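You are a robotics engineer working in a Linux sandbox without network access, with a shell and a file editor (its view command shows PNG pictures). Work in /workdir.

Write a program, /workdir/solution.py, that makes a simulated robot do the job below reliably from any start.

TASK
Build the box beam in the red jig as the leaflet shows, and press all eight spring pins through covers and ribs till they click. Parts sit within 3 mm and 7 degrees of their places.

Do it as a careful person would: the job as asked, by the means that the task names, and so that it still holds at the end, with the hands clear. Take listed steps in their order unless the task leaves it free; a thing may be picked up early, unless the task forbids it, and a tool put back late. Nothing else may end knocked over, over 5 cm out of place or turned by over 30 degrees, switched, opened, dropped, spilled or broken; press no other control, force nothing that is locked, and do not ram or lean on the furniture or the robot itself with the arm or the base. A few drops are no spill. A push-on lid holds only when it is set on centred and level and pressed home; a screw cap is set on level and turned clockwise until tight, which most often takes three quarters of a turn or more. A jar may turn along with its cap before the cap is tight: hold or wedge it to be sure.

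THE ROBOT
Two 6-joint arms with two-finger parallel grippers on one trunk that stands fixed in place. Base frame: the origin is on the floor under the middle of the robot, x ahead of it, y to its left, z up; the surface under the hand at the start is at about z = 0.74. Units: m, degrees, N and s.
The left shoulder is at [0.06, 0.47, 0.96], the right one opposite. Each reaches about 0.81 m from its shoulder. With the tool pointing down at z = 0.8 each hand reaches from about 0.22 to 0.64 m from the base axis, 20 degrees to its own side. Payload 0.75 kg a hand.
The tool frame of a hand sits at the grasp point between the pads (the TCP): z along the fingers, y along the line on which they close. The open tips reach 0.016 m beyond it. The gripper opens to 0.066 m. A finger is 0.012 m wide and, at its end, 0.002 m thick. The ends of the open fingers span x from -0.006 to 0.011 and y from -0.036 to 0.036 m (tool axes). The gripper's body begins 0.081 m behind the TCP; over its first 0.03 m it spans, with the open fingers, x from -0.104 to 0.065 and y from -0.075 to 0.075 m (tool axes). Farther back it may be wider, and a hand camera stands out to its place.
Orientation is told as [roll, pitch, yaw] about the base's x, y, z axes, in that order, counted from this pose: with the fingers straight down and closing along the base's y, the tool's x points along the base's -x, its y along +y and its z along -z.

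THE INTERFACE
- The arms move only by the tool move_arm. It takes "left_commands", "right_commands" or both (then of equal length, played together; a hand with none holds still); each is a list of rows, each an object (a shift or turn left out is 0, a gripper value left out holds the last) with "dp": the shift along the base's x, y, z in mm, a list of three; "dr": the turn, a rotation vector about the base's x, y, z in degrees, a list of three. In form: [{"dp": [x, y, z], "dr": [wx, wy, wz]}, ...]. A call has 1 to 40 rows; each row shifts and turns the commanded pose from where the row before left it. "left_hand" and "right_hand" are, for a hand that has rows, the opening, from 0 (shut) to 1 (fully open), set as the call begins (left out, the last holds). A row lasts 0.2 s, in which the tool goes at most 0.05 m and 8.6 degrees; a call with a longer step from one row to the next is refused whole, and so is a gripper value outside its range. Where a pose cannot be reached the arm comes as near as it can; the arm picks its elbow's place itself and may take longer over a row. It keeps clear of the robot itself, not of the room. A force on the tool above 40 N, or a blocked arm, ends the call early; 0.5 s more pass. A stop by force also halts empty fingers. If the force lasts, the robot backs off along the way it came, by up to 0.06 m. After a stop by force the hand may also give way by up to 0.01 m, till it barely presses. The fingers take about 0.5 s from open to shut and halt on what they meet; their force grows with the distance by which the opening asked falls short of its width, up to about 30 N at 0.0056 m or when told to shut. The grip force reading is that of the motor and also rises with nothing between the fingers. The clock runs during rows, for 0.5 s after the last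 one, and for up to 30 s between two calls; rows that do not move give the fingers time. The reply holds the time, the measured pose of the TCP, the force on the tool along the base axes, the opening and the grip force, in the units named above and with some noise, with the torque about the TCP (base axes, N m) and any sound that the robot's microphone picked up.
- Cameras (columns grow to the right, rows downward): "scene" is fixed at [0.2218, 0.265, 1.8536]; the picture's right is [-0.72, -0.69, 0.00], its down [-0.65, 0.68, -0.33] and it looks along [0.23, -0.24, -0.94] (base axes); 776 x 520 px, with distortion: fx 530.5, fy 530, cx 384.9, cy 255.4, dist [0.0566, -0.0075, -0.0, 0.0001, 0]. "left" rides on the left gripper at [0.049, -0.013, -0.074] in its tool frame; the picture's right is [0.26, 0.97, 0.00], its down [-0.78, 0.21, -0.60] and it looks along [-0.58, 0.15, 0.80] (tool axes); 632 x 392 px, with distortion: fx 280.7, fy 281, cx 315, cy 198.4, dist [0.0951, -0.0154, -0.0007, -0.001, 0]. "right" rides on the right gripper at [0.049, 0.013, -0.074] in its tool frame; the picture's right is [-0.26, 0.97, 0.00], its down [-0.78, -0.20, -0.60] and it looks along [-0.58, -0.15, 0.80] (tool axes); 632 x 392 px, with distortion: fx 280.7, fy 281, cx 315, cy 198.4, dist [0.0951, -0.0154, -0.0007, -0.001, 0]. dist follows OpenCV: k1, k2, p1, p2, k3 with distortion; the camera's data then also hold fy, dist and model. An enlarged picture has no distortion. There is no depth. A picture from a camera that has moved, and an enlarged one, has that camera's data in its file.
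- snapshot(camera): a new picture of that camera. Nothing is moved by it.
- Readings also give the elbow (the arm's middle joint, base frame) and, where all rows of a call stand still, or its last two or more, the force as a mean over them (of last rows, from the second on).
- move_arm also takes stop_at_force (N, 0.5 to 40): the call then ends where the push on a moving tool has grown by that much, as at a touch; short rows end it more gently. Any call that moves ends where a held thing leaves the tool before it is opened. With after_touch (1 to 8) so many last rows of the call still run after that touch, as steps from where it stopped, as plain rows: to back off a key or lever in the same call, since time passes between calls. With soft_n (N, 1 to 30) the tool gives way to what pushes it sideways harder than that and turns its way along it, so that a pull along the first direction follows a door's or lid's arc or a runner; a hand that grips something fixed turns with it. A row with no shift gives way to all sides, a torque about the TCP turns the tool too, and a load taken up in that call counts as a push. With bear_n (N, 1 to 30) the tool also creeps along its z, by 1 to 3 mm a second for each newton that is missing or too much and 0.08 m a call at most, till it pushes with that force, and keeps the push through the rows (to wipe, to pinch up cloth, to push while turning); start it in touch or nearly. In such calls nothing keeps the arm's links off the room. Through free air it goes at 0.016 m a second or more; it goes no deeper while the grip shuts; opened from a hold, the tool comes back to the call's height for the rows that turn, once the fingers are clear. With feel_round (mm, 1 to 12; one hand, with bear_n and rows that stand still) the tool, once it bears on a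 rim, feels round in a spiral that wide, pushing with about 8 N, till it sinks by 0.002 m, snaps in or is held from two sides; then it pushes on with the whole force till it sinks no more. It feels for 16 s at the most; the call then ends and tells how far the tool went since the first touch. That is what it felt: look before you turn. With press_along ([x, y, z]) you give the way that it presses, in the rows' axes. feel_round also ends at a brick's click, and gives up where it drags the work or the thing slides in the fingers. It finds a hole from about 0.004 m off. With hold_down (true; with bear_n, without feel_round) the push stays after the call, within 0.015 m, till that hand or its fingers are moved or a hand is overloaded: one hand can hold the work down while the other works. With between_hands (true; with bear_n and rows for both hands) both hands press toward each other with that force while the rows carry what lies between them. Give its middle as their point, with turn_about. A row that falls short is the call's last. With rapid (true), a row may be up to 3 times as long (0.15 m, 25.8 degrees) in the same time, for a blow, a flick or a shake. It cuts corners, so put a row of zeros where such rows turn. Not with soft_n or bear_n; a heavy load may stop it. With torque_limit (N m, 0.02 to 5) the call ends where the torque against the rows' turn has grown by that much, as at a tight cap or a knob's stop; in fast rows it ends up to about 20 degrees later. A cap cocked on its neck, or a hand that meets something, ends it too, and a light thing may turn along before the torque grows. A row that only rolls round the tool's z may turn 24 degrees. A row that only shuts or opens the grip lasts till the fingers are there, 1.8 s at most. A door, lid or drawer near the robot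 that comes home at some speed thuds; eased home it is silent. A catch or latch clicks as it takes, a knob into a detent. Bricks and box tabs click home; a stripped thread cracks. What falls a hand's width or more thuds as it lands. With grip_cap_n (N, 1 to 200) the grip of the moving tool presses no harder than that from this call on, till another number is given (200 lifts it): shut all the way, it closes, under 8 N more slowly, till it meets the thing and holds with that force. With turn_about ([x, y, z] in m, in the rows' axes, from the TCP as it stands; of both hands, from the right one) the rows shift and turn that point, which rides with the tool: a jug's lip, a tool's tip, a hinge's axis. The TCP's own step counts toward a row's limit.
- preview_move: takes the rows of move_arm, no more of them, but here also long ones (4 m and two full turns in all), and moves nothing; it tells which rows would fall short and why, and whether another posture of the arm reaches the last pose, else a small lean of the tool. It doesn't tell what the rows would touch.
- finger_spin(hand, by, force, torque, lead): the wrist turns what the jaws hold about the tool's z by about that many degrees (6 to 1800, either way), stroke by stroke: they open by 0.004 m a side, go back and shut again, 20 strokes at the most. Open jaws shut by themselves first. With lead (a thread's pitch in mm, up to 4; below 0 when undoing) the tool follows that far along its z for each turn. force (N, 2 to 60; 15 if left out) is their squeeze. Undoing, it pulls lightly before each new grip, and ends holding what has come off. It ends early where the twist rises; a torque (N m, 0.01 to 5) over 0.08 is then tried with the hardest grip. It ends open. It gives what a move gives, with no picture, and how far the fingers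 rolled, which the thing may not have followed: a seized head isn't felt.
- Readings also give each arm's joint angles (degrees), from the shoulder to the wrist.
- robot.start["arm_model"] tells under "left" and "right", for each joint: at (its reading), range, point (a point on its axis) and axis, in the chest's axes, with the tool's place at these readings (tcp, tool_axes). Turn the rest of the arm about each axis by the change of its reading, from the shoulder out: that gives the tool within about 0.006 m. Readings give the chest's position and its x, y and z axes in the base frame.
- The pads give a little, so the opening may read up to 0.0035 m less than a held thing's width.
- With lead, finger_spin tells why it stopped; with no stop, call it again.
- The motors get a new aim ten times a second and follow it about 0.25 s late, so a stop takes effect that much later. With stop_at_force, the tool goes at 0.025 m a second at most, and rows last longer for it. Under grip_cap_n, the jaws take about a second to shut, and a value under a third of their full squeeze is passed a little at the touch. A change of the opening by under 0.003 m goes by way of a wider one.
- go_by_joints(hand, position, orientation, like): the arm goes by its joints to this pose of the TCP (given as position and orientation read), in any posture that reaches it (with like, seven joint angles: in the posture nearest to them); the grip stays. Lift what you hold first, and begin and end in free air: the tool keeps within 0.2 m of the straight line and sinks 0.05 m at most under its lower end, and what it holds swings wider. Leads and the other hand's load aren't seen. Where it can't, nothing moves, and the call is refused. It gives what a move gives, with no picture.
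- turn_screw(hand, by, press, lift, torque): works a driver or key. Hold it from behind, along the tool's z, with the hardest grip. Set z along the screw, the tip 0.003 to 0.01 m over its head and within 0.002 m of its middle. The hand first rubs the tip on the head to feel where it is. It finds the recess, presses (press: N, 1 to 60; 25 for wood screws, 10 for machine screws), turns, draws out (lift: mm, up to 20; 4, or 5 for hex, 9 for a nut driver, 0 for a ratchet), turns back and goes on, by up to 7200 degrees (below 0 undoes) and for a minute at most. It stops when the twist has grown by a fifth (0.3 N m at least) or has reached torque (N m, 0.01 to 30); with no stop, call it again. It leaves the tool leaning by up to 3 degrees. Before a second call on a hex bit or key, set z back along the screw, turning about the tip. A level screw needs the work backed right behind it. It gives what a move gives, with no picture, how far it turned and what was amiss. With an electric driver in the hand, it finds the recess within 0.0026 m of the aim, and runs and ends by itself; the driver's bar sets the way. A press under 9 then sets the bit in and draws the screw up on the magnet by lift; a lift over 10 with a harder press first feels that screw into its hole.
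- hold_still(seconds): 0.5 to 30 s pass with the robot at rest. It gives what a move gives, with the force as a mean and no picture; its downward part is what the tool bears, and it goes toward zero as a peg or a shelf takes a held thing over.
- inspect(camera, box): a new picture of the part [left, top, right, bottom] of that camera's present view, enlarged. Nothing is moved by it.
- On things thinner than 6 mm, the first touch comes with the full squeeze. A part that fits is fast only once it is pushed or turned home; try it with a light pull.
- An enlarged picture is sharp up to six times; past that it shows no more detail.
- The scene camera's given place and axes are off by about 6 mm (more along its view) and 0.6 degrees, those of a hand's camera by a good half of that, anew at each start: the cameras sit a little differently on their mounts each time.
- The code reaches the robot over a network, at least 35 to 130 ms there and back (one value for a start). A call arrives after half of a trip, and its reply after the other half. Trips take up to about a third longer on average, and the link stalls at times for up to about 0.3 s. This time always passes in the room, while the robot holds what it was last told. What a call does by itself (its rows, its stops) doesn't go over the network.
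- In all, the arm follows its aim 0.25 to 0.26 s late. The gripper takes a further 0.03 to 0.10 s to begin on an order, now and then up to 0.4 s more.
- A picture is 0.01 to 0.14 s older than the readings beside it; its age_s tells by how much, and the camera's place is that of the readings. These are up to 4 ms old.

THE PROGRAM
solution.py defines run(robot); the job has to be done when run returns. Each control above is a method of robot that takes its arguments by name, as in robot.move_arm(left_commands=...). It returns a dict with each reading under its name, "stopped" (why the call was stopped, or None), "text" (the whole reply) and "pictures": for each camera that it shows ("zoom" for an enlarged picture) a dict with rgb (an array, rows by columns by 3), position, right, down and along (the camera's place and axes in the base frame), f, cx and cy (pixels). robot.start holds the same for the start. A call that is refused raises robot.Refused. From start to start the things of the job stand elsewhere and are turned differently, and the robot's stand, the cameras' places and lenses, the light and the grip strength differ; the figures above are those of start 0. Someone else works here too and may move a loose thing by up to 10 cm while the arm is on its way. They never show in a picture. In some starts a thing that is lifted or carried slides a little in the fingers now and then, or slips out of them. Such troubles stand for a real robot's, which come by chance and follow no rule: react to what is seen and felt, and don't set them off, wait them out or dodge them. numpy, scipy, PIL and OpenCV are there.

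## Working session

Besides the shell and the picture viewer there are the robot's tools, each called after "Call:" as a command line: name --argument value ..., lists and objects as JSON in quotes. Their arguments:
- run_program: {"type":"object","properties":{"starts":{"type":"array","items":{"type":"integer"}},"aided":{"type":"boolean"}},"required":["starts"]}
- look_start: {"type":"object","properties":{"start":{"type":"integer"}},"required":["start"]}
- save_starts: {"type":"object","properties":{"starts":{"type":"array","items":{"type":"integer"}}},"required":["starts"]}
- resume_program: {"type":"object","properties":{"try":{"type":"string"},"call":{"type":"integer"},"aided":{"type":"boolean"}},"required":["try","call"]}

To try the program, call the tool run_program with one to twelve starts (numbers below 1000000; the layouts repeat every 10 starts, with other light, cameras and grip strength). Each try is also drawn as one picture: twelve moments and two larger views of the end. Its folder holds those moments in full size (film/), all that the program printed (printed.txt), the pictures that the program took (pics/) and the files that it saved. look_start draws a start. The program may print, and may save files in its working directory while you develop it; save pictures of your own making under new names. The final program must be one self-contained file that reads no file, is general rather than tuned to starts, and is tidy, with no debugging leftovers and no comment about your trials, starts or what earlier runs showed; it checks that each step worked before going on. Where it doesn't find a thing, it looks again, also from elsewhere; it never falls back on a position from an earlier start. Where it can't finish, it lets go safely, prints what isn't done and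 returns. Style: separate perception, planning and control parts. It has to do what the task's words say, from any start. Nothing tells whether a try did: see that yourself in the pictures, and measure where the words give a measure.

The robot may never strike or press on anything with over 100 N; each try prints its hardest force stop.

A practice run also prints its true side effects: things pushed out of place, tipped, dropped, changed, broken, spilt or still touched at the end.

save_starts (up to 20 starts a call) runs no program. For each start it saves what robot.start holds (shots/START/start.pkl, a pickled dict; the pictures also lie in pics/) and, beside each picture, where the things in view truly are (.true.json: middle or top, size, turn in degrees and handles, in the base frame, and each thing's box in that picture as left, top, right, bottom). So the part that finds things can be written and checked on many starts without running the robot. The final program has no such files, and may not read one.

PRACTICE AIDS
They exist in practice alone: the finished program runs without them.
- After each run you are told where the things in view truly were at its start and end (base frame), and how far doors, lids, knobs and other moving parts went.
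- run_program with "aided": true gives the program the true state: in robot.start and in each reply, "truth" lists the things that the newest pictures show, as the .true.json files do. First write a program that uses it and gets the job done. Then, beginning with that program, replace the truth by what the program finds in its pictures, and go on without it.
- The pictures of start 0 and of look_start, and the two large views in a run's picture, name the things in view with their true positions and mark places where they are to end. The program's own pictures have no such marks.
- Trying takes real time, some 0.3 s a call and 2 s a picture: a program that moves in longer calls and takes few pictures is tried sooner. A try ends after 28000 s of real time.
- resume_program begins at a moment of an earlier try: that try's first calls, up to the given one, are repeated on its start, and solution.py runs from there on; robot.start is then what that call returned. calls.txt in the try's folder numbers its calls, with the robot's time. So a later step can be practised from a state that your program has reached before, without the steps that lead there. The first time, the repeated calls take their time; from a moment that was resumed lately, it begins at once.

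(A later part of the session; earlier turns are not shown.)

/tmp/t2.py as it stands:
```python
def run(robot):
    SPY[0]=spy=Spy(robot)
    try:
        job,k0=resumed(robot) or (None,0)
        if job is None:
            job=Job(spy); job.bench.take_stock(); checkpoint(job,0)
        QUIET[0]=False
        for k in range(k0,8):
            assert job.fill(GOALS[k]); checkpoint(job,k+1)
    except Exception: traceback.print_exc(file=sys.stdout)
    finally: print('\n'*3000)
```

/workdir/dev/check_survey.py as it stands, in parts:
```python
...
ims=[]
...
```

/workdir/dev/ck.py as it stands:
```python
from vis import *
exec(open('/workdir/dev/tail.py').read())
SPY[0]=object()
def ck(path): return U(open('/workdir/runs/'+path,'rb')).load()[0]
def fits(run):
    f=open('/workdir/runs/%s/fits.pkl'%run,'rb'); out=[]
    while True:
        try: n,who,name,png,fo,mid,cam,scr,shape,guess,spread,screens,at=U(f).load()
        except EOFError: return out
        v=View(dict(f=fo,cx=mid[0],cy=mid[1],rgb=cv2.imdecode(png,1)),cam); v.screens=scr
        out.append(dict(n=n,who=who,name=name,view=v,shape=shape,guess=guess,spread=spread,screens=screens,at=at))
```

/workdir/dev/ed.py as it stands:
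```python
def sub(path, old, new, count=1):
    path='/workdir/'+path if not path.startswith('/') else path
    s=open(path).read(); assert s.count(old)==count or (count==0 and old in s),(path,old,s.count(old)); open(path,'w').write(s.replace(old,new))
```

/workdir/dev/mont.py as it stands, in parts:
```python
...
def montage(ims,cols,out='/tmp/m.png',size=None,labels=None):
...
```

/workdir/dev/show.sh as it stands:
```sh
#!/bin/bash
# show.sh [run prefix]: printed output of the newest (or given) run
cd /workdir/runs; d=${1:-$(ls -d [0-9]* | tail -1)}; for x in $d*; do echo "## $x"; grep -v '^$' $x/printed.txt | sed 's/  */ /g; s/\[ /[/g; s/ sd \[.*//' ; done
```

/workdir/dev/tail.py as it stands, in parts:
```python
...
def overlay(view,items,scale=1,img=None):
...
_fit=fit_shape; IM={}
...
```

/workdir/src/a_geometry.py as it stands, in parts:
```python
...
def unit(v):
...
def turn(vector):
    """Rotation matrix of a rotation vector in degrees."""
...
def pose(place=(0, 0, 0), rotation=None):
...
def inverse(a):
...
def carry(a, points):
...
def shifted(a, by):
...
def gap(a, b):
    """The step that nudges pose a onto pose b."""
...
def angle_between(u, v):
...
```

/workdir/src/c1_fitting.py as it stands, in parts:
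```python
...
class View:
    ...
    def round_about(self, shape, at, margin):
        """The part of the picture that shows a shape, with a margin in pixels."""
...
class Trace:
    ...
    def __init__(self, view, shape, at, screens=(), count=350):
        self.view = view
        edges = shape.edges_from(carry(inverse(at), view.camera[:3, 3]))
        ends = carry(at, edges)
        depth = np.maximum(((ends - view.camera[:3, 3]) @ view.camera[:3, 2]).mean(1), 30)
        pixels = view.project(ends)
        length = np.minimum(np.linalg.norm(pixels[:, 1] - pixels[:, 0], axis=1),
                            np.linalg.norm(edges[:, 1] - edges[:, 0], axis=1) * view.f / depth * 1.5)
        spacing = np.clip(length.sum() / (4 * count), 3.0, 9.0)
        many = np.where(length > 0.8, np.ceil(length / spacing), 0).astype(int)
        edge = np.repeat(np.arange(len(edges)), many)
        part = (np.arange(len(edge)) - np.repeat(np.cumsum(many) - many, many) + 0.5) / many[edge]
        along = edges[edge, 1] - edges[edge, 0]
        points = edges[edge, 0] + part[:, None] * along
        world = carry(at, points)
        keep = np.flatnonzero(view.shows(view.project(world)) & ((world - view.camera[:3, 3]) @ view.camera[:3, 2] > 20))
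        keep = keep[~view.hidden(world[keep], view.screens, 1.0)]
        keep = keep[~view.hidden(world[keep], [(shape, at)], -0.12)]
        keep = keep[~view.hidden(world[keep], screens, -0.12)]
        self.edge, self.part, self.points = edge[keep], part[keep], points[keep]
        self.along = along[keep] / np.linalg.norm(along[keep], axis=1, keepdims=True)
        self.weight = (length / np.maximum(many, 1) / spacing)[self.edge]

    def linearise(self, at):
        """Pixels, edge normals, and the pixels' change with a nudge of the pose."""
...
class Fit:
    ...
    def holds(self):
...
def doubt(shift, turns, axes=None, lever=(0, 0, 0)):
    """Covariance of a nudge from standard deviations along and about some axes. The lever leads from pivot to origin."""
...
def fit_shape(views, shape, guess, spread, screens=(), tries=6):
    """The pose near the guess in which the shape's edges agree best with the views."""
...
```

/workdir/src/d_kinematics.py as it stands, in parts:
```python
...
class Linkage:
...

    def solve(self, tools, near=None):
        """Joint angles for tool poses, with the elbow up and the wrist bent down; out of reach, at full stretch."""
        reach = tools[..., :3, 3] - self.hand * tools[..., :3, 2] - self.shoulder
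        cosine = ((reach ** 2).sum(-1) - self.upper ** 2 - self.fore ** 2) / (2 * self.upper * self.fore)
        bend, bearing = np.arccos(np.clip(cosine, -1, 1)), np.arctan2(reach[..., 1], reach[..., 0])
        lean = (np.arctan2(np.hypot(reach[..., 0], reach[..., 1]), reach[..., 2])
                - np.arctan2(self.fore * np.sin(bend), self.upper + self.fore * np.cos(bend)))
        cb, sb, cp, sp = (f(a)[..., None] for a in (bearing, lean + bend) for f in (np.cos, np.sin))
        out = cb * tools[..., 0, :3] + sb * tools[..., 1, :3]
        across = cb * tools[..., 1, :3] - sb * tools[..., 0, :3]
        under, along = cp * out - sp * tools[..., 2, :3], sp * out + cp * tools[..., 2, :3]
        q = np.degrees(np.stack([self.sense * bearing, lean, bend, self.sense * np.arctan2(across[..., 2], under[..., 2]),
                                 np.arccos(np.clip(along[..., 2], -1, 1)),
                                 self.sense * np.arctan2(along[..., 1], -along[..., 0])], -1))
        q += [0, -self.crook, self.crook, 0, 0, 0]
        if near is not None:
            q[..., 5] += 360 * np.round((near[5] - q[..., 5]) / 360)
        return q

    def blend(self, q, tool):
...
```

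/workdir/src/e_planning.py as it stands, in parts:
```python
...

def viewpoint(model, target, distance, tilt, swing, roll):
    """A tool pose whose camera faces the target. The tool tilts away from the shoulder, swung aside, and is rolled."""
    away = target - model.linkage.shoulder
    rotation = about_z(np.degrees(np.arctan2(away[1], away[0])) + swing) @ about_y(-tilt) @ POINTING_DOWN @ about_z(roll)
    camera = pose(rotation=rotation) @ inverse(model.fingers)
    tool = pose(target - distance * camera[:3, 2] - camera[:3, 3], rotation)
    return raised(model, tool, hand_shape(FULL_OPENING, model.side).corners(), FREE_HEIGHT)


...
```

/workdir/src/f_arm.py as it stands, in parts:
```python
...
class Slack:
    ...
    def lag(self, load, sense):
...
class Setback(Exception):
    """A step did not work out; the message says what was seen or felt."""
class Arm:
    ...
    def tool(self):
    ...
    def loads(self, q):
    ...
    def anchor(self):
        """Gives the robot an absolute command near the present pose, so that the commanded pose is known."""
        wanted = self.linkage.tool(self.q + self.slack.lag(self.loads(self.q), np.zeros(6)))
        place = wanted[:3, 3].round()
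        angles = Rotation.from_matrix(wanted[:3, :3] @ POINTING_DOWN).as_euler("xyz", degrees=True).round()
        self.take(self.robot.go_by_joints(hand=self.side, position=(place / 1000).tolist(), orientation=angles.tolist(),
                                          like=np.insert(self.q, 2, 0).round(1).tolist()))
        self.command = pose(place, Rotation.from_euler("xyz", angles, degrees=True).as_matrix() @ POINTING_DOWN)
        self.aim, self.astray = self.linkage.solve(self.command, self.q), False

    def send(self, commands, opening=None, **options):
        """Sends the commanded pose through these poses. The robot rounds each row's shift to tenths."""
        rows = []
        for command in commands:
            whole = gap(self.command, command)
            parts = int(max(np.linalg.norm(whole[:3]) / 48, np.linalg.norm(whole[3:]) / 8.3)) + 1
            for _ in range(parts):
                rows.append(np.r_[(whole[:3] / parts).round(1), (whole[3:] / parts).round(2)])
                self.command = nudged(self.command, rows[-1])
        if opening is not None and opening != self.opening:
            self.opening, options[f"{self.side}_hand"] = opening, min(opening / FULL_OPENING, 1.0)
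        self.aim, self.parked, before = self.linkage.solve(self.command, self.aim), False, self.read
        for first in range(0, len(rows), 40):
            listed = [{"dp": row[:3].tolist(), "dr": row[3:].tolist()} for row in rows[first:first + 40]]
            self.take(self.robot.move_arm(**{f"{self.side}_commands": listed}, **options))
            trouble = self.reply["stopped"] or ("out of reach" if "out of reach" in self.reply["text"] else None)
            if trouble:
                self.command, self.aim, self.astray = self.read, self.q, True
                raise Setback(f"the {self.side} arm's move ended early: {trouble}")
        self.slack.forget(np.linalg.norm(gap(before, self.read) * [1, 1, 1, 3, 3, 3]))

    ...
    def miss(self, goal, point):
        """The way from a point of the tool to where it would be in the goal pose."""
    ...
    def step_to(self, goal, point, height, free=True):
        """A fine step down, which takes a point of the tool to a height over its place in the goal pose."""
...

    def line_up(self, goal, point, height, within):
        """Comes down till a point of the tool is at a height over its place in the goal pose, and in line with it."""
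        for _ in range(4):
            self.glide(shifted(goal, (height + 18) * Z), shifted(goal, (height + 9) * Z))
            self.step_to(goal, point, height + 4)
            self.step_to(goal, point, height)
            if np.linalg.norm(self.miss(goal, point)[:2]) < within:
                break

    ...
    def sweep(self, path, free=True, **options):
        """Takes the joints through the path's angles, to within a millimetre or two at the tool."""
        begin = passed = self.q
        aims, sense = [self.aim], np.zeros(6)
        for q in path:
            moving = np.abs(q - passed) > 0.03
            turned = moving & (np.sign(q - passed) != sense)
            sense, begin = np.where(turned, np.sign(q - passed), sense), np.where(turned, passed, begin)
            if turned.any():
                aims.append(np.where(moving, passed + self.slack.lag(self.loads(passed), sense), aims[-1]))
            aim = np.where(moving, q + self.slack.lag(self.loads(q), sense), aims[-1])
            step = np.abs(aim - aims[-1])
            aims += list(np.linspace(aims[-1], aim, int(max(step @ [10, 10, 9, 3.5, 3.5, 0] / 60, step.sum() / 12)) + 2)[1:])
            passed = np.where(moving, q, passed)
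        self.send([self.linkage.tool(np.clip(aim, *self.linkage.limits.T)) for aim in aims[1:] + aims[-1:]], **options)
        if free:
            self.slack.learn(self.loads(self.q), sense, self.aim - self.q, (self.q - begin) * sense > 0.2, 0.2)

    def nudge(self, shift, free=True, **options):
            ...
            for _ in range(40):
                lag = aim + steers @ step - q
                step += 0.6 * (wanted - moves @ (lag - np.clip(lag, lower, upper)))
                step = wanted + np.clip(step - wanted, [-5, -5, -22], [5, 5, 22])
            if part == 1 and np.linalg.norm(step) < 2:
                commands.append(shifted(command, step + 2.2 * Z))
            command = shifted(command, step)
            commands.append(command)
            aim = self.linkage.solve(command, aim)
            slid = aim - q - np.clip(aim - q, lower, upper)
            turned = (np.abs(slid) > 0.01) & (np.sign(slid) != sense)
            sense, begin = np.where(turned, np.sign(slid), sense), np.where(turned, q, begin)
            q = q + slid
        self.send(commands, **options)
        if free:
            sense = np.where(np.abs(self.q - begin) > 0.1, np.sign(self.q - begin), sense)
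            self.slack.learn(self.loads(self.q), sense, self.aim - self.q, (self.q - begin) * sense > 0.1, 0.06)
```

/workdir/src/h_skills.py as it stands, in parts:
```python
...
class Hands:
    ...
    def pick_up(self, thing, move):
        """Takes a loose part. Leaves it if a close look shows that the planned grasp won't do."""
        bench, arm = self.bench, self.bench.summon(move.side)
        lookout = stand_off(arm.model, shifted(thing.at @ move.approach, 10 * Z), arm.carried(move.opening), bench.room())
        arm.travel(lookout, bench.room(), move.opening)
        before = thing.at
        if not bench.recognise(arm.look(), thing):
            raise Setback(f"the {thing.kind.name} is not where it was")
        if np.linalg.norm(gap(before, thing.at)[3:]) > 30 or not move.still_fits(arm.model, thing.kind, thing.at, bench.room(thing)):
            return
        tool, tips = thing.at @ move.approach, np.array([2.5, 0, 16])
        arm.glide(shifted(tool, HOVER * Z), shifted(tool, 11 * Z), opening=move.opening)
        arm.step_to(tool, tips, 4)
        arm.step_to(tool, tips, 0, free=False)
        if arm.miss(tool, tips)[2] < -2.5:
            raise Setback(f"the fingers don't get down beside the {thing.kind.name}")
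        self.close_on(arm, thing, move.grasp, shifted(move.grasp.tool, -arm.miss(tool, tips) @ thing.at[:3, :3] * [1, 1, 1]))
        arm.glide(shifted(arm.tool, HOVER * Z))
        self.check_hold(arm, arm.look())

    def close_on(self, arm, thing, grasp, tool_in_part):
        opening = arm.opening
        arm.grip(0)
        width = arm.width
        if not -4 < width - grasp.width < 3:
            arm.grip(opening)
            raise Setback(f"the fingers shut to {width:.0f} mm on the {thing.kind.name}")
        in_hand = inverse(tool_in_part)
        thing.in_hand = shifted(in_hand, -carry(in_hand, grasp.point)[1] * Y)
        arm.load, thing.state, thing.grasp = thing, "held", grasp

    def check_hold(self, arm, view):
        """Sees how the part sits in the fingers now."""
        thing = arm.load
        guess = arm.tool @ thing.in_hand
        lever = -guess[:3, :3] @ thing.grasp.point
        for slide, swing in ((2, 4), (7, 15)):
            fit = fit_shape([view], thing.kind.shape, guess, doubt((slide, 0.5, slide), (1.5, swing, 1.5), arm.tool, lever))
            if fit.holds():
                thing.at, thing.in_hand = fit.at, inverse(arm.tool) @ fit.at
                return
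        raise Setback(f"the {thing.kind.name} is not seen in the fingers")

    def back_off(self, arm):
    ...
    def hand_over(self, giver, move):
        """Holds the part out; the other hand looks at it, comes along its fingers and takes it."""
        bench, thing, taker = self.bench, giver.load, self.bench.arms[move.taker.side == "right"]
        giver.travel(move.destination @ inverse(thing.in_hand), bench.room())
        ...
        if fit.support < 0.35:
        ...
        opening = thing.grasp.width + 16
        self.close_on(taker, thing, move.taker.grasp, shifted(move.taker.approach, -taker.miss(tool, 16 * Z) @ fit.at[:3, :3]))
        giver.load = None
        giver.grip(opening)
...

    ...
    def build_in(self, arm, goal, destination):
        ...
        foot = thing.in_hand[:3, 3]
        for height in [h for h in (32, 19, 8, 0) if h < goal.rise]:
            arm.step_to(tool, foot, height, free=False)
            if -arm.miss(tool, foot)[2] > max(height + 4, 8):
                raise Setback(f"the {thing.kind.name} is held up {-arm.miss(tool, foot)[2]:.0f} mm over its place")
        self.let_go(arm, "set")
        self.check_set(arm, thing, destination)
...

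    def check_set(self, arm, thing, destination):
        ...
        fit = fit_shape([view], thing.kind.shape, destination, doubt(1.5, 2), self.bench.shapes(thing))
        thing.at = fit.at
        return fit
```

```bash
cd /workdir && python3 - <<'EOF'
import sys; sys.path.insert(0,'/workdir/dev')
from ed import sub
sub('src/d_kinematics.py','def solve(self, tools, near=None):','def solve(self, tools):')
sub('src/d_kinematics.py','''        q += [0, -self.crook, self.crook, 0, 0, 0]
        if near is not None:
            q[..., 5] += 360 * np.round((near[5] - q[..., 5]) / 360)
        return q
''','''        return q + [0, -self.crook, self.crook, 0, 0, 0]
''')
sub('src/f_arm.py','self.linkage.solve(self.command, self.q)','self.linkage.solve(self.command)')
sub('src/f_arm.py','self.linkage.solve(self.command, self.aim)','self.linkage.solve(self.command)')
sub('src/f_arm.py','self.linkage.solve(command, aim)','self.linkage.solve(command)')
sub('src/f_arm.py','''            aim = np.where(moving, q + self.slack.lag(self.loads(q), sense), aims[-1])
            step = np.abs(aim - aims[-1])
            aims += list(np.linspace(aims[-1], aim, int(max(step @ [10, 10, 9, 3.5, 3.5, 0] / 60, step.sum() / 12)) + 2)[1:])
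            passed = np.where(moving, q, passed)
        self.send([self.linkage.tool(np.clip(aim, *self.linkage.limits.T)) for aim in aims[1:] + aims[-1:]], **options)
''','''            aims.append(np.where(moving, q + self.slack.lag(self.loads(q), sense), aims[-1]))
            passed = np.where(moving, q, passed)
        self.send([self.linkage.tool(aim) for aim in paced(np.clip(aims, *self.linkage.limits.T))], **options)
''')
sub('src/e_planning.py','''def viewpoint(model''','''def paced(path, top=38.0, gain=9.0):
    """Samples of a path of joint angles, one a row, that gather speed gently and slow down for corners; then a rest."""
    legs = np.diff(path, axis=0) * [10, 10, 9, 5, 5, 5]
    lengths = np.linalg.norm(legs, axis=1) + 1e-6
    marks, real = np.r_[0, np.cumsum(lengths)], np.flatnonzero(lengths > 0.5)
    bends = np.linalg.norm(np.diff(legs[real] / lengths[real, None], axis=0), axis=1)
    corners, limits = np.r_[0, marks[real[1:]], marks[-1]], gain / np.r_[2, np.maximum(bends, gain / top), 2]
    along, speed = [0.0], 0.0
    while along[-1] < marks[-1]:
        speed = min(top, speed + gain, np.sqrt(limits ** 2 + 2 * gain * np.abs(corners - along[-1] - speed / 2)).min())
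        along.append(along[-1] + speed)
    along = np.r_[along[1:], along[-1]] * marks[-1] / along[-1]
    return np.column_stack([np.interp(along, marks, angles) for angles in path.T])


def viewpoint(model''')
EOF
python3 - <<'EOF'
import sys; sys.path.insert(0,'/workdir/dev')
from ck import *
F=fits('023_start0')
ims=[];labels=[]
for f in F:
    if f['name']=='RIB' and f['n'] in(125,131,134,138,153,162,147) :
        v=f['view'].round_about(f['shape'],f['at'],20); ims.append(overlay(v,[(f['shape'],f['at'],f['screens'])],3)); labels.append('%d %s'%(f['n'],f['who']))
montage(ims,3,'/tmp/m.png',size=(600,450),labels=labels)
EOF
```

```text
(no output)
```

View /tmp/m.png

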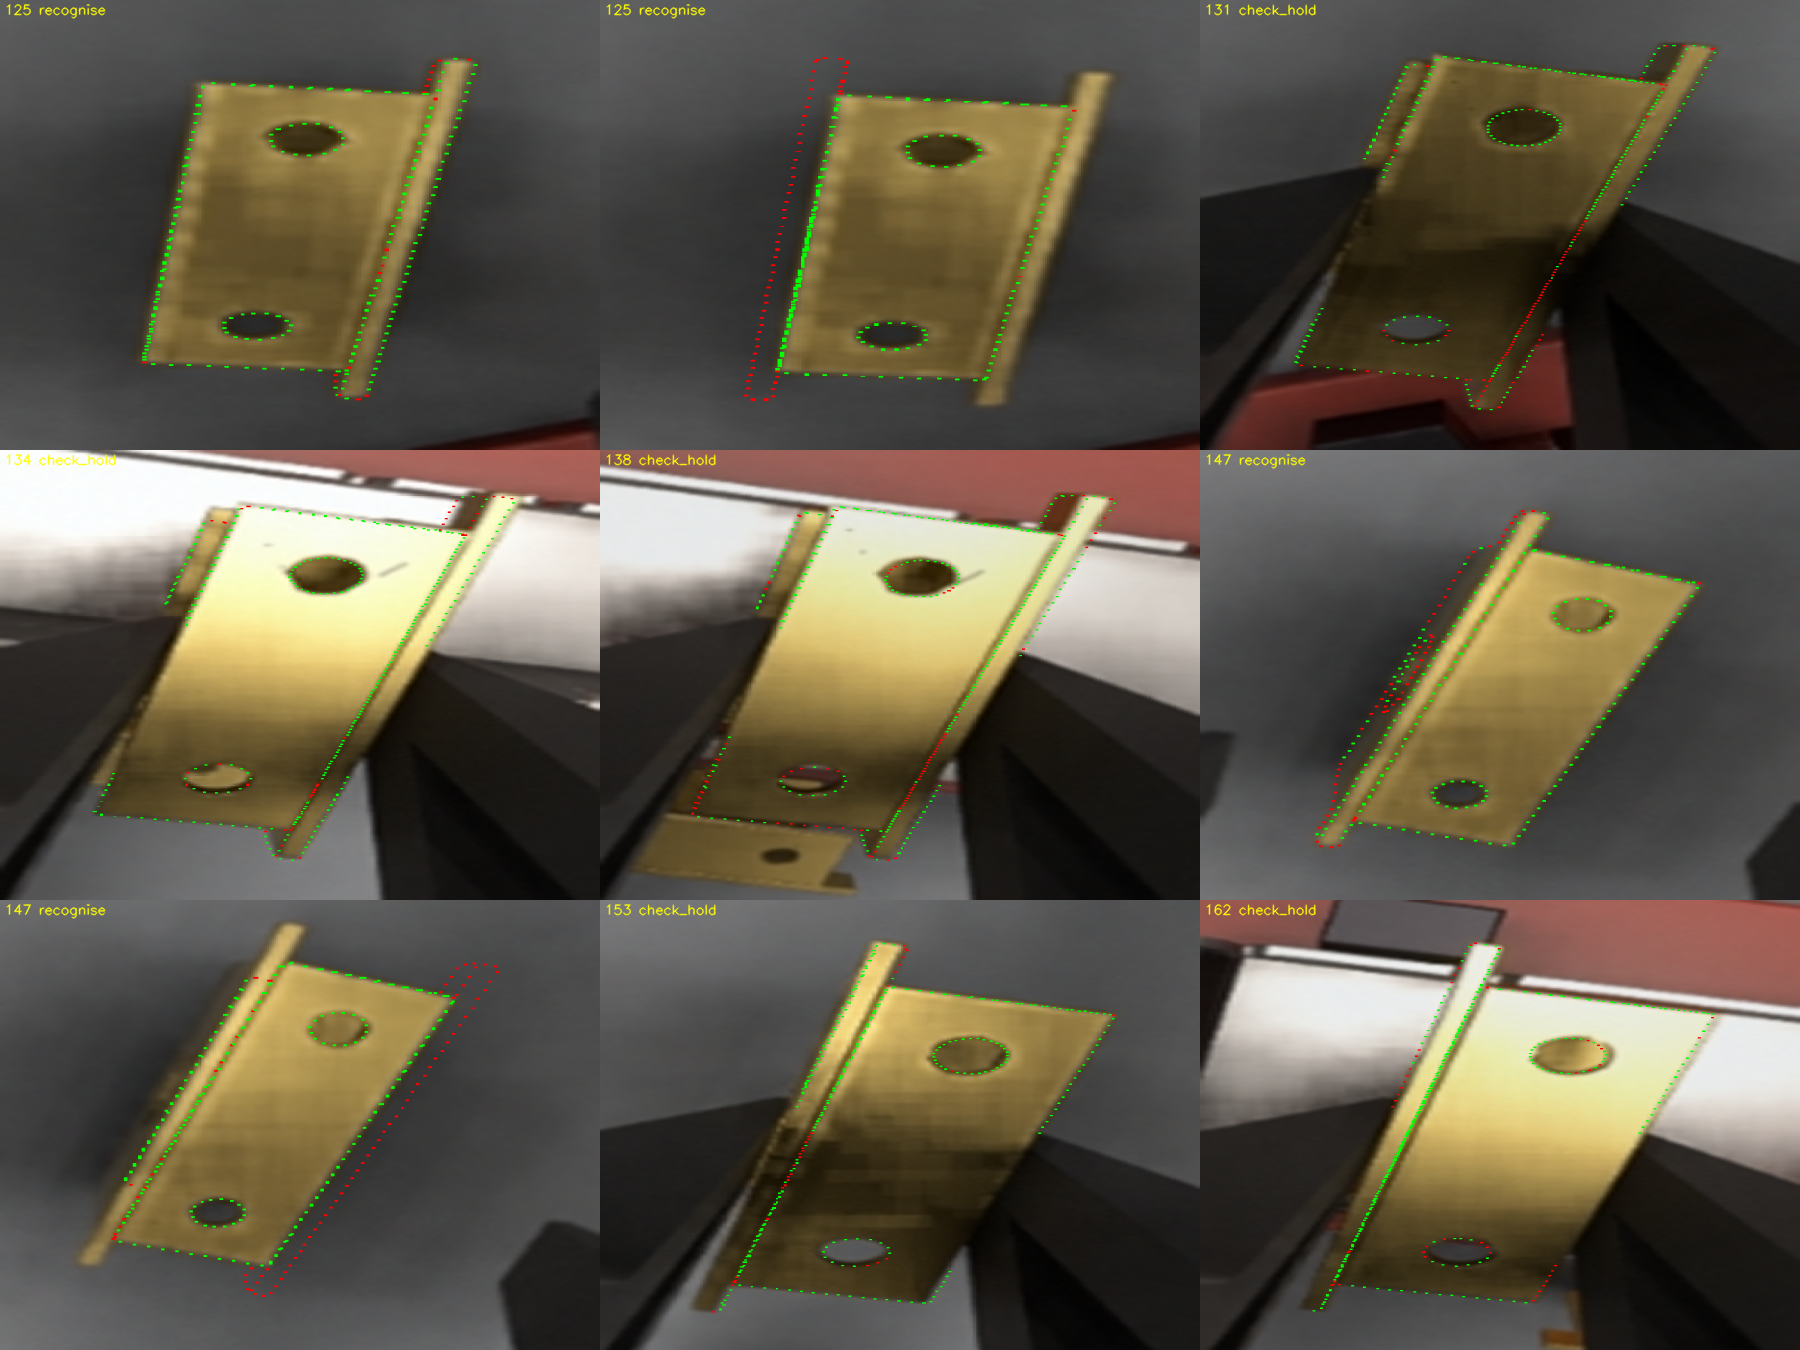

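```bash
cd /workdir && python3 - <<'EOF'
import sys; sys.path.insert(0,'/workdir/dev')
from ed import sub
sub('src/c1_fitting.py','''        self.edge, self.part, self.points = edge[keep], part[keep], points[keep]
        self.along = along[keep] / np.linalg.norm(along[keep], axis=1, keepdims=True)
        self.weight = (length / np.maximum(many, 1) / spacing)[self.edge]
''','''        self.points, self.along = points[keep], along[keep] / np.linalg.norm(along[keep], axis=1, keepdims=True)
        self.weight = (length / np.maximum(many, 1) / spacing)[edge[keep]]
        self.weight /= np.maximum(self._overlaps(at, spacing) @ self.weight, 1)

    def _overlaps(self, at, spacing):
        """How far each two points stand for the same piece of line in the picture."""
        pixels, normal = (a.astype(np.float32) for a in self.linearise(at)[:2])
        across, along = (np.abs(way @ pixels.T - (way * pixels).sum(1)[:, None]) for way in (normal, normal[:, ::-1] * [1, -1]))
        return np.maximum(1 - along / spacing, 0) * (across < 1.5) * (np.abs(normal @ normal.T) > 0.9)
''')
EOF
python3 - <<'EOF'
import sys; sys.path.insert(0,'/workdir/dev')
from ck import *
for f in fits('023_start0'):
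    if f['name']=='RIB' or f['n'] in (50,64,70,102,134):
        t0=time.time(); r=_fit([f['view']],f['shape'],f['guess'],f['spread'],f['screens']) if 0 else fit_shape([f['view']],f['shape'],f['guess'],f['spread'],f['screens'])
        print(f['n'],f['who'],f['name'],'%.2f/%.2f n%d'%(r.support,r.firmness,r.points),gap(f['guess'],r.at),'%.2fs'%(time.time()-t0))
EOF
python3 dev/check_survey.py
```

```text
50 recognise CHANNEL 0.42/0.23 n185 [-7.26 -6.12 -0.37 -0.15  0.2  -0.24] 0.08s
64 recognise CHANNEL 0.56/0.41 n188 [-0.64  0.29 -0.5  -0.26  0.23 -0.2 ] 0.06s
70 check_hold CHANNEL 0.62/0.57 n261 [ 0.23 -0.46  0.39 -0.13 -0.28  0.21] 0.07s
102 seen_place beam 0.75/0.70 n80 [-0.6  -0.09 -0.06  0.05  0.01 -0.03] 0.04s
102 check_set CHANNEL 0.63/0.58 n156 [ 0.06  0.08 -0.03  0.   -0.15  0.09] 0.05s
104 recognise RIB 0.58/0.55 n221 [-0.79  0.04 -0.36  0.08  0.08  0.47] 0.06s
104 recognise RIB 0.44/0.37 n234 [-2.39 -0.66 -0.17  0.26 -0.06  0.26] 0.05s
110 check_hold RIB 0.22/0.13 n214 [  4.55 -10.82  -4.97  -5.79  -3.94  -2.1 ] 0.05s
110 check_hold RIB 0.25/0.21 n201 [ 0.74 -8.48 -8.31  4.95 -0.21  1.9 ] 0.05s
112 check_hold RIB 0.18/0.08 n236 [ 3.72 -3.75  0.13  1.49 -2.23 -2.16] 0.05s
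112 check_hold RIB 0.27/0.22 n207 [ 5.41 -6.43 -5.73  6.65 -0.23 -1.88] 0.05s
125 recognise RIB 0.74/0.72 n164 [-0.66  0.67 -0.4   0.02  0.    0.05] 0.06s
125 recognise RIB 0.60/0.46 n159 [-0.71  0.44 -0.42 -0.01  0.02  0.02] 0.06s
131 check_hold RIB 0.59/0.55 n213 [ 0.28 -0.67 -0.69 -1.76 -0.97  0.2 ] 0.06s
134 check_hold RIB 0.63/0.61 n212 [-1.53  0.18 -1.02  0.25  2.13 -0.24] 0.05s
134 seen_place beam 0.70/0.61 n612 [-0.42  0.14 -0.25  0.04 -0.05 -0.01] 0.10s
138 check_hold RIB 0.56/0.53 n213 [ 0.71  0.1   0.16  0.3  -0.85  0.29] 0.05s
145 check_set RIB 0.68/0.62 n173 [-0.29  0.66 -0.7   0.7  -0.28 -0.12] 0.06s
147 recognise RIB 0.64/0.58 n197 [-0.12  0.71 -0.65  0.1  -0.    0.02] 0.05s
147 recognise RIB 0.48/0.43 n193 [ 0.32  2.81 -0.53  0.47 -0.1   0.03] 0.06s
153 check_hold RIB 0.70/0.67 n176 [ 1.31  1.73 -0.54  1.6  -2.87 -0.15] 0.05s
155 check_hold RIB 0.64/0.55 n195 [ 0.85  0.79  0.46  1.3  -1.83  0.29] 0.06s
162 check_hold RIB 0.63/0.59 n177 [ 0.52 -0.24 -0.04  0.7  -1.39  0.16] 0.05s
169 check_set RIB 0.56/0.50 n148 [-0.04  0.03 -0.7   0.03 -0.31 -0.45] 0.06s
172 recognise RIB 0.56/0.39 n228 [-0.37  1.36 -0.47  0.03 -0.1   0.18] 0.05s
172 recognise RIB 0.44/0.35 n209 [ 1.69  1.16 -0.42  0.02 -0.09 -0.13] 0.06s
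0 3s edge 289 22 pi(3,1,1|174)
1 2s edge 236 22 pi(2,-4,0|16)
2 4s edge 235 22 
3 3s edge 236 22 pi(-91,6,1|153)
4 3s edge 241 22 pi(3,-6,1|16)
5 4s edge 240 22 
6 4s edge 281 22 
7 3s edge 286 22 pi(7,-0,0|174) pi(10,1,-2|14)
8 3s edge 287 22 pi(0,0,-2|9) pi(1,-0,-2|14)
9 4s edge 283 22 
```

```bash
cd /workdir && python3 - <<'EOF'
import sys; sys.path.insert(0,'/workdir/dev')
from ed import sub
sub('src/h_skills.py','''        arm.step_to(tool, tips, 4)
        arm.step_to(tool, tips, 0, free=False)
        if arm.miss(tool, tips)[2] < -2.5:
            raise Setback(f"the fingers don't get down beside the {thing.kind.name}")
        self.close_on(arm, thing, move.grasp, shifted(move.grasp.tool, -arm.miss(tool, tips) @ thing.at[:3, :3] * [1, 1, 1]))
''','''        arm.lower(tool, tips, (4, 0), 3, f"the fingers don't get down beside the {thing.kind.name}")
        self.close_on(arm, thing, move.grasp)
''')
sub('src/h_skills.py','''    def close_on(self, arm, thing, grasp, tool_in_part):
        opening = arm.opening
''','''    def close_on(self, arm, thing, grasp):
        """Shuts the fingers on a part, which turns and shifts it to lie square between them."""
        opening, in_hand = arm.opening, inverse(arm.tool) @ thing.at
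''')
sub('src/h_skills.py','''        in_hand = inverse(tool_in_part)
        thing.in_hand = shifted(in_hand, -carry(in_hand, grasp.point)[1] * Y)
''','''        closing, pinched = in_hand[:3, :3] @ grasp.tool[:3, 1], carry(in_hand, grasp.point)
        square = turn(unit(np.cross(closing, Y)) * angle_between(closing, Y))
        thing.in_hand = pose(pinched * [1, 0, 1], square) @ shifted(in_hand, -pinched)
''')
sub('src/h_skills.py','''        for slide, swing in ((2, 4), (7, 15)):
            fit = fit_shape([view], thing.kind.shape, guess, doubt((slide, 0.5, slide), (1.5, swing, 1.5), arm.tool, lever))
            if fit.holds():
                thing.at, thing.in_hand = fit.at, inverse(arm.tool) @ fit.at
                return
        raise Setback(f"the {thing.kind.name} is not seen in the fingers")
''','''        best = None
        for slide, swing, side in ((0.6, 0.8, 0.6), (3, 6, 2), (8, 25, 4)):
            spread = doubt((slide, side / 3 + 0.1, slide), (side, swing, side), arm.tool, lever)
            fit = fit_shape([view], thing.kind.shape, guess, spread)
            best = fit if best is None or fit.merit > best.merit + 0.04 else best
            if slide > 1 and best.merit > 0.5:
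                break
        if not best.holds():
            raise Setback(f"the {thing.kind.name} is not seen in the fingers")
        thing.at, thing.in_hand = best.at, inverse(arm.tool) @ best.at
''')
sub('src/h_skills.py','''        self.close_on(taker, thing, move.taker.grasp, shifted(move.taker.approach, -taker.miss(tool, 16 * Z) @ fit.at[:3, :3]))
''','''        thing.at = fit.at
        self.close_on(taker, thing, move.taker.grasp)
''')
sub('src/h_skills.py','''        for height in [h for h in (32, 19, 8, 0) if h < goal.rise]:
            arm.step_to(tool, foot, height, free=False)
            if -arm.miss(tool, foot)[2] > max(height + 4, 8):
                raise Setback(f"the {thing.kind.name} is held up {-arm.miss(tool, foot)[2]:.0f} mm over its place")
''','''        arm.lower(tool, foot, [h for h in (36, 19, 8) if h < goal.rise], 4, f"the {thing.kind.name} is held up")
        arm.lower(tool, foot, [0], 8, f"the {thing.kind.name} is held up")
''')
sub('src/f_arm.py','''    def line_up(self''','''    def lower(self, goal, point, heights, leeway, complaint):
        """Goes down by way of some heights over the goal pose, and complains if the tool stays behind."""
        for height in heights:
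            self.step_to(goal, point, height, free=False)
            if -self.miss(goal, point)[2] > height + leeway:
                raise Setback(f"{complaint}, {-self.miss(goal, point)[2]:.0f} mm short")

    def line_up(self''')
EOF
python3 dev/build.py dev/tail.py /tmp/t2.py;  echo /workdir/runs/023_start0/ck_102.pkl > dev/resume.txt; sed -i 's/for x in $d\*; do/for x in ${d%%_*}*; do/' dev/show.sh
```

```text
2035 lines
```

Call:
run_program --starts '[1]'

```text
start 1: the program ran to its end; ended at 170 s after 72 calls; force stops 4, the hardest at 40 N; side effects: beam channel is still touched; picture: runs/024_start1/film.png
truly, at the start (base frame, m): notched channel middle [0.409, 0.086, 0.763], turned 93.0 degrees; flanged rib middle [0.609, 0.102, 0.759], turned -9.0 degrees; flanged rib middle [0.663, 0.263, 0.759], turned -86.0 degrees; flanged rib middle [0.638, 0.185, 0.759], turned -18.0 degrees; flanged rib middle [0.389, 0.315, 0.759], turned -66.0 degrees; baffle plate middle [0.545, 0.33, 0.779], turned -90.0 degrees; baffle plate middle [0.545, 0.29, 0.779], turned -90.0 degrees; baffle plate middle [0.545, 0.25, 0.779], turned -90.0 degrees; hat cover middle [0.674, -0.314, 0.748], turned 42.0 degrees; hat cover middle [0.626, -0.079, 0.748], turned 102.0 degrees; spring pin middle [0.398, -0.255, 0.746], turned -31.0 degrees; spring pin middle [0.325, -0.301, 0.746], turned 120.0 degrees; spring pin middle [0.523, -0.183, 0.746], turned -101.0 degrees; spring pin middle [0.277, -0.172, 0.746], turned 118.0 degrees; spring pin middle [0.321, -0.018, 0.746], turned 91.0 degrees; spring pin middle [0.436, -0.108, 0.746], turned 10.0 degrees
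truly, at the end (base frame, m): notched channel middle [0.37, 0.024, 0.779], turned 91.0 degrees; flanged rib middle [0.609, 0.102, 0.759], turned -9.0 degrees; flanged rib middle [0.663, 0.263, 0.759], turned -86.0 degrees; flanged rib middle [0.638, 0.185, 0.759], turned -18.0 degrees; flanged rib middle [0.389, 0.315, 0.759], turned -66.0 degrees; baffle plate middle [0.545, 0.33, 0.779], turned -90.0 degrees; baffle plate middle [0.545, 0.29, 0.779], turned -90.0 degrees; baffle plate middle [0.545, 0.25, 0.779], turned -90.0 degrees; hat cover middle [0.674, -0.314, 0.748], turned 42.0 degrees; hat cover middle [0.626, -0.079, 0.748], turned 102.0 degrees; spring pin middle [0.398, -0.255, 0.746], turned -31.0 degrees; spring pin middle [0.325, -0.301, 0.746], turned 120.0 degrees; spring pin middle [0.523, -0.183, 0.746], turned -101.0 degrees; spring pin middle [0.277, -0.172, 0.746], turned 118.0 degrees; spring pin middle [0.321, -0.018, 0.746], turned 91.0 degrees; spring pin middle [0.436, -0.108, 0.746], turned 10.0 degrees
```

```bash
/workdir/dev/show.sh | grep -v 'step h[1-5][0-9]\|glide off'
```

```text
## 024_start1
=== checkpoint call 49 (goal 0) t=135 cpu=6
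PICK channel [411. 82. 763.] by right t37H o66.0 w54 sk0 cost 0.2 final True
 [52] recognise CHANNEL sup 0.71/0.57 n 547 d [0.79 1.58 0.2 0.08 0.28 -0.21]
 [54] step h4.0 off [-0.93 -0.04 3.41] rot [0.5 -0.5 0.3] F [-1.9 -0.7 3.3]
 [55] step h0.0 off [-0.76 -1.23 -1.66] rot [0.2 -0.2 0.2] F [-10.5 -10.6 3.9]
 [56] grip 0 -> 53.9 force 32.9
 [57] move_arm: stopped in row 6 (right hand): the force on the tool passed its limit at 40 N (the readings are from after the stop); the commanded pose is now the measured one
the right arm's move ended early: stopped in row 6 (right hand): the force on the tool passed its limit at 40 N (the readings are from after the stop); the commanded pose is now the measured one
 [60] check_hold CHANNEL sup 0.69/0.60 n 312 d [-0.07 0.58 -0.38 2.94 0.1 -0.24]
 [60] check_hold CHANNEL sup 0.70/0.60 n 308 d [-0.11 0.82 -0.3 3.4 0.19 -0.27]
BUILD IN channel [0. 0. 0.] by right t34H bend 39
 [61] move_arm: stopped in row 8 (right hand): the force on the tool passed its limit at 40 N (the readings are from after the stop); the commanded pose is now the measured one
the right arm's move ended early: stopped in row 8 (right hand): the force on the tool passed its limit at 40 N (the readings are from after the stop); the commanded pose is now the measured one
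 [64] check_hold CHANNEL sup 0.65/0.59 n 299 d [-0.13 2.4 -0.58 5.05 0.06 -0.49]
 [64] check_hold CHANNEL sup 0.71/0.63 n 298 d [-0.13 3.1 -0.49 6.1 0.14 -0.64]
BUILD IN channel [0. 0. 0.] by right t28H bend 31
 [65] move_arm: stopped in row 6 (right hand): the force on the tool passed its limit at 40 N (the readings are from after the stop); the commanded pose is now the measured one
the right arm's move ended early: stopped in row 6 (right hand): the force on the tool passed its limit at 40 N (the readings are from after the stop); the commanded pose is now the measured one
 [68] check_hold CHANNEL sup 0.65/0.56 n 296 d [-0.1 1.73 -0.47 3.47 -0.03 -0.61]
 [68] check_hold CHANNEL sup 0.66/0.57 n 297 d [-0.04 2.07 -0.41 3.99 -0.07 -0.76]
BUILD IN channel [0. 0. 0.] by right t25H bend 25
 [69] move_arm: stopped in row 6 (right hand): the force on the tool passed its limit at 40 N (the readings are from after the stop); the commanded pose is now the measured one
the right arm's move ended early: stopped in row 6 (right hand): the force on the tool passed its limit at 40 N (the readings are from after the stop); the commanded pose is now the measured one
 [72] check_hold CHANNEL sup 0.59/0.56 n 299 d [0.18 1.8 -0.41 3.59 -0.41 -0.87]
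 [72] check_hold CHANNEL sup 0.62/0.59 n 300 d [0.22 2.2 -0.41 4.16 -0.45 -1.04]
Traceback (most recent call last):
 File "solution.py", line 2033, in run
 assert job.fill(GOALS[k]); checkpoint(job,k+1)
 ~~~~~~~~^^^^^^^^^^
 File "solution.py", line 1941, in fill
 if self.advance(goal):
 ~~~~~~~~~~~~^^^^^^
 File "solution.py", line 1923, in advance
 if move.final:
 ^^^^^^^^^^
AttributeError: 'NoneType' object has no attribute 'final'
```

```bash
cd /workdir && ls . src dev runs | head -100 && wc -l src/*.py
```

```text
.:
dev
pics
runs
shots
solution.py
src
start0

dev:
base0.py
base1.py
build.py
caldims.py
check_survey.py
ck.py
ed.py
mont.py
offline.py
params.json
pmodels.py
resume.txt
show.sh
tail.py
things0.pkl
things1.pkl
things2.pkl
things3.pkl
things4.pkl
things5.pkl
things6.pkl
things7.pkl
things8.pkl
things9.pkl
vis.py

runs:
002_start0
003_start0
004_start0
005_start0
005_start1
005_start2
005_start3
005_start4
005_start5
005_start6
005_start7
005_start8
005_start9
006_start12
006_start5
006_start9
007_start5
008_start0
008_start1
009_start0
009_start1
010_start0
011_start0
012_start0
012_start1
013_start0
014_start0
014_start1
015_start0
015_start3
016_start0
016_start1
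016_start2
016_start3
016_start4
016_start5
016_start6
016_start7
016_start8
016_start9
017_start0
018_start0
019_start0
020_start0
021_start0
022_start0
023_start0
024_start1

src:
a_geometry.py
b_shapes.py
c1_fitting.py
c2_survey.py
d_kinematics.py
e_planning.py
f_arm.py
g_cell.py
h_skills.py
i_job.py
   211 src/a_geometry.py
   159 src/b_shapes.py
   263 src/c1_fitting.py
   160 src/c2_survey.py
   173 src/d_kinematics.py
   373 src/e_planning.py
   215 src/f_arm.py
   177 src/g_cell.py
   151 src/h_skills.py
    64 src/i_job.py
  1946 total
```

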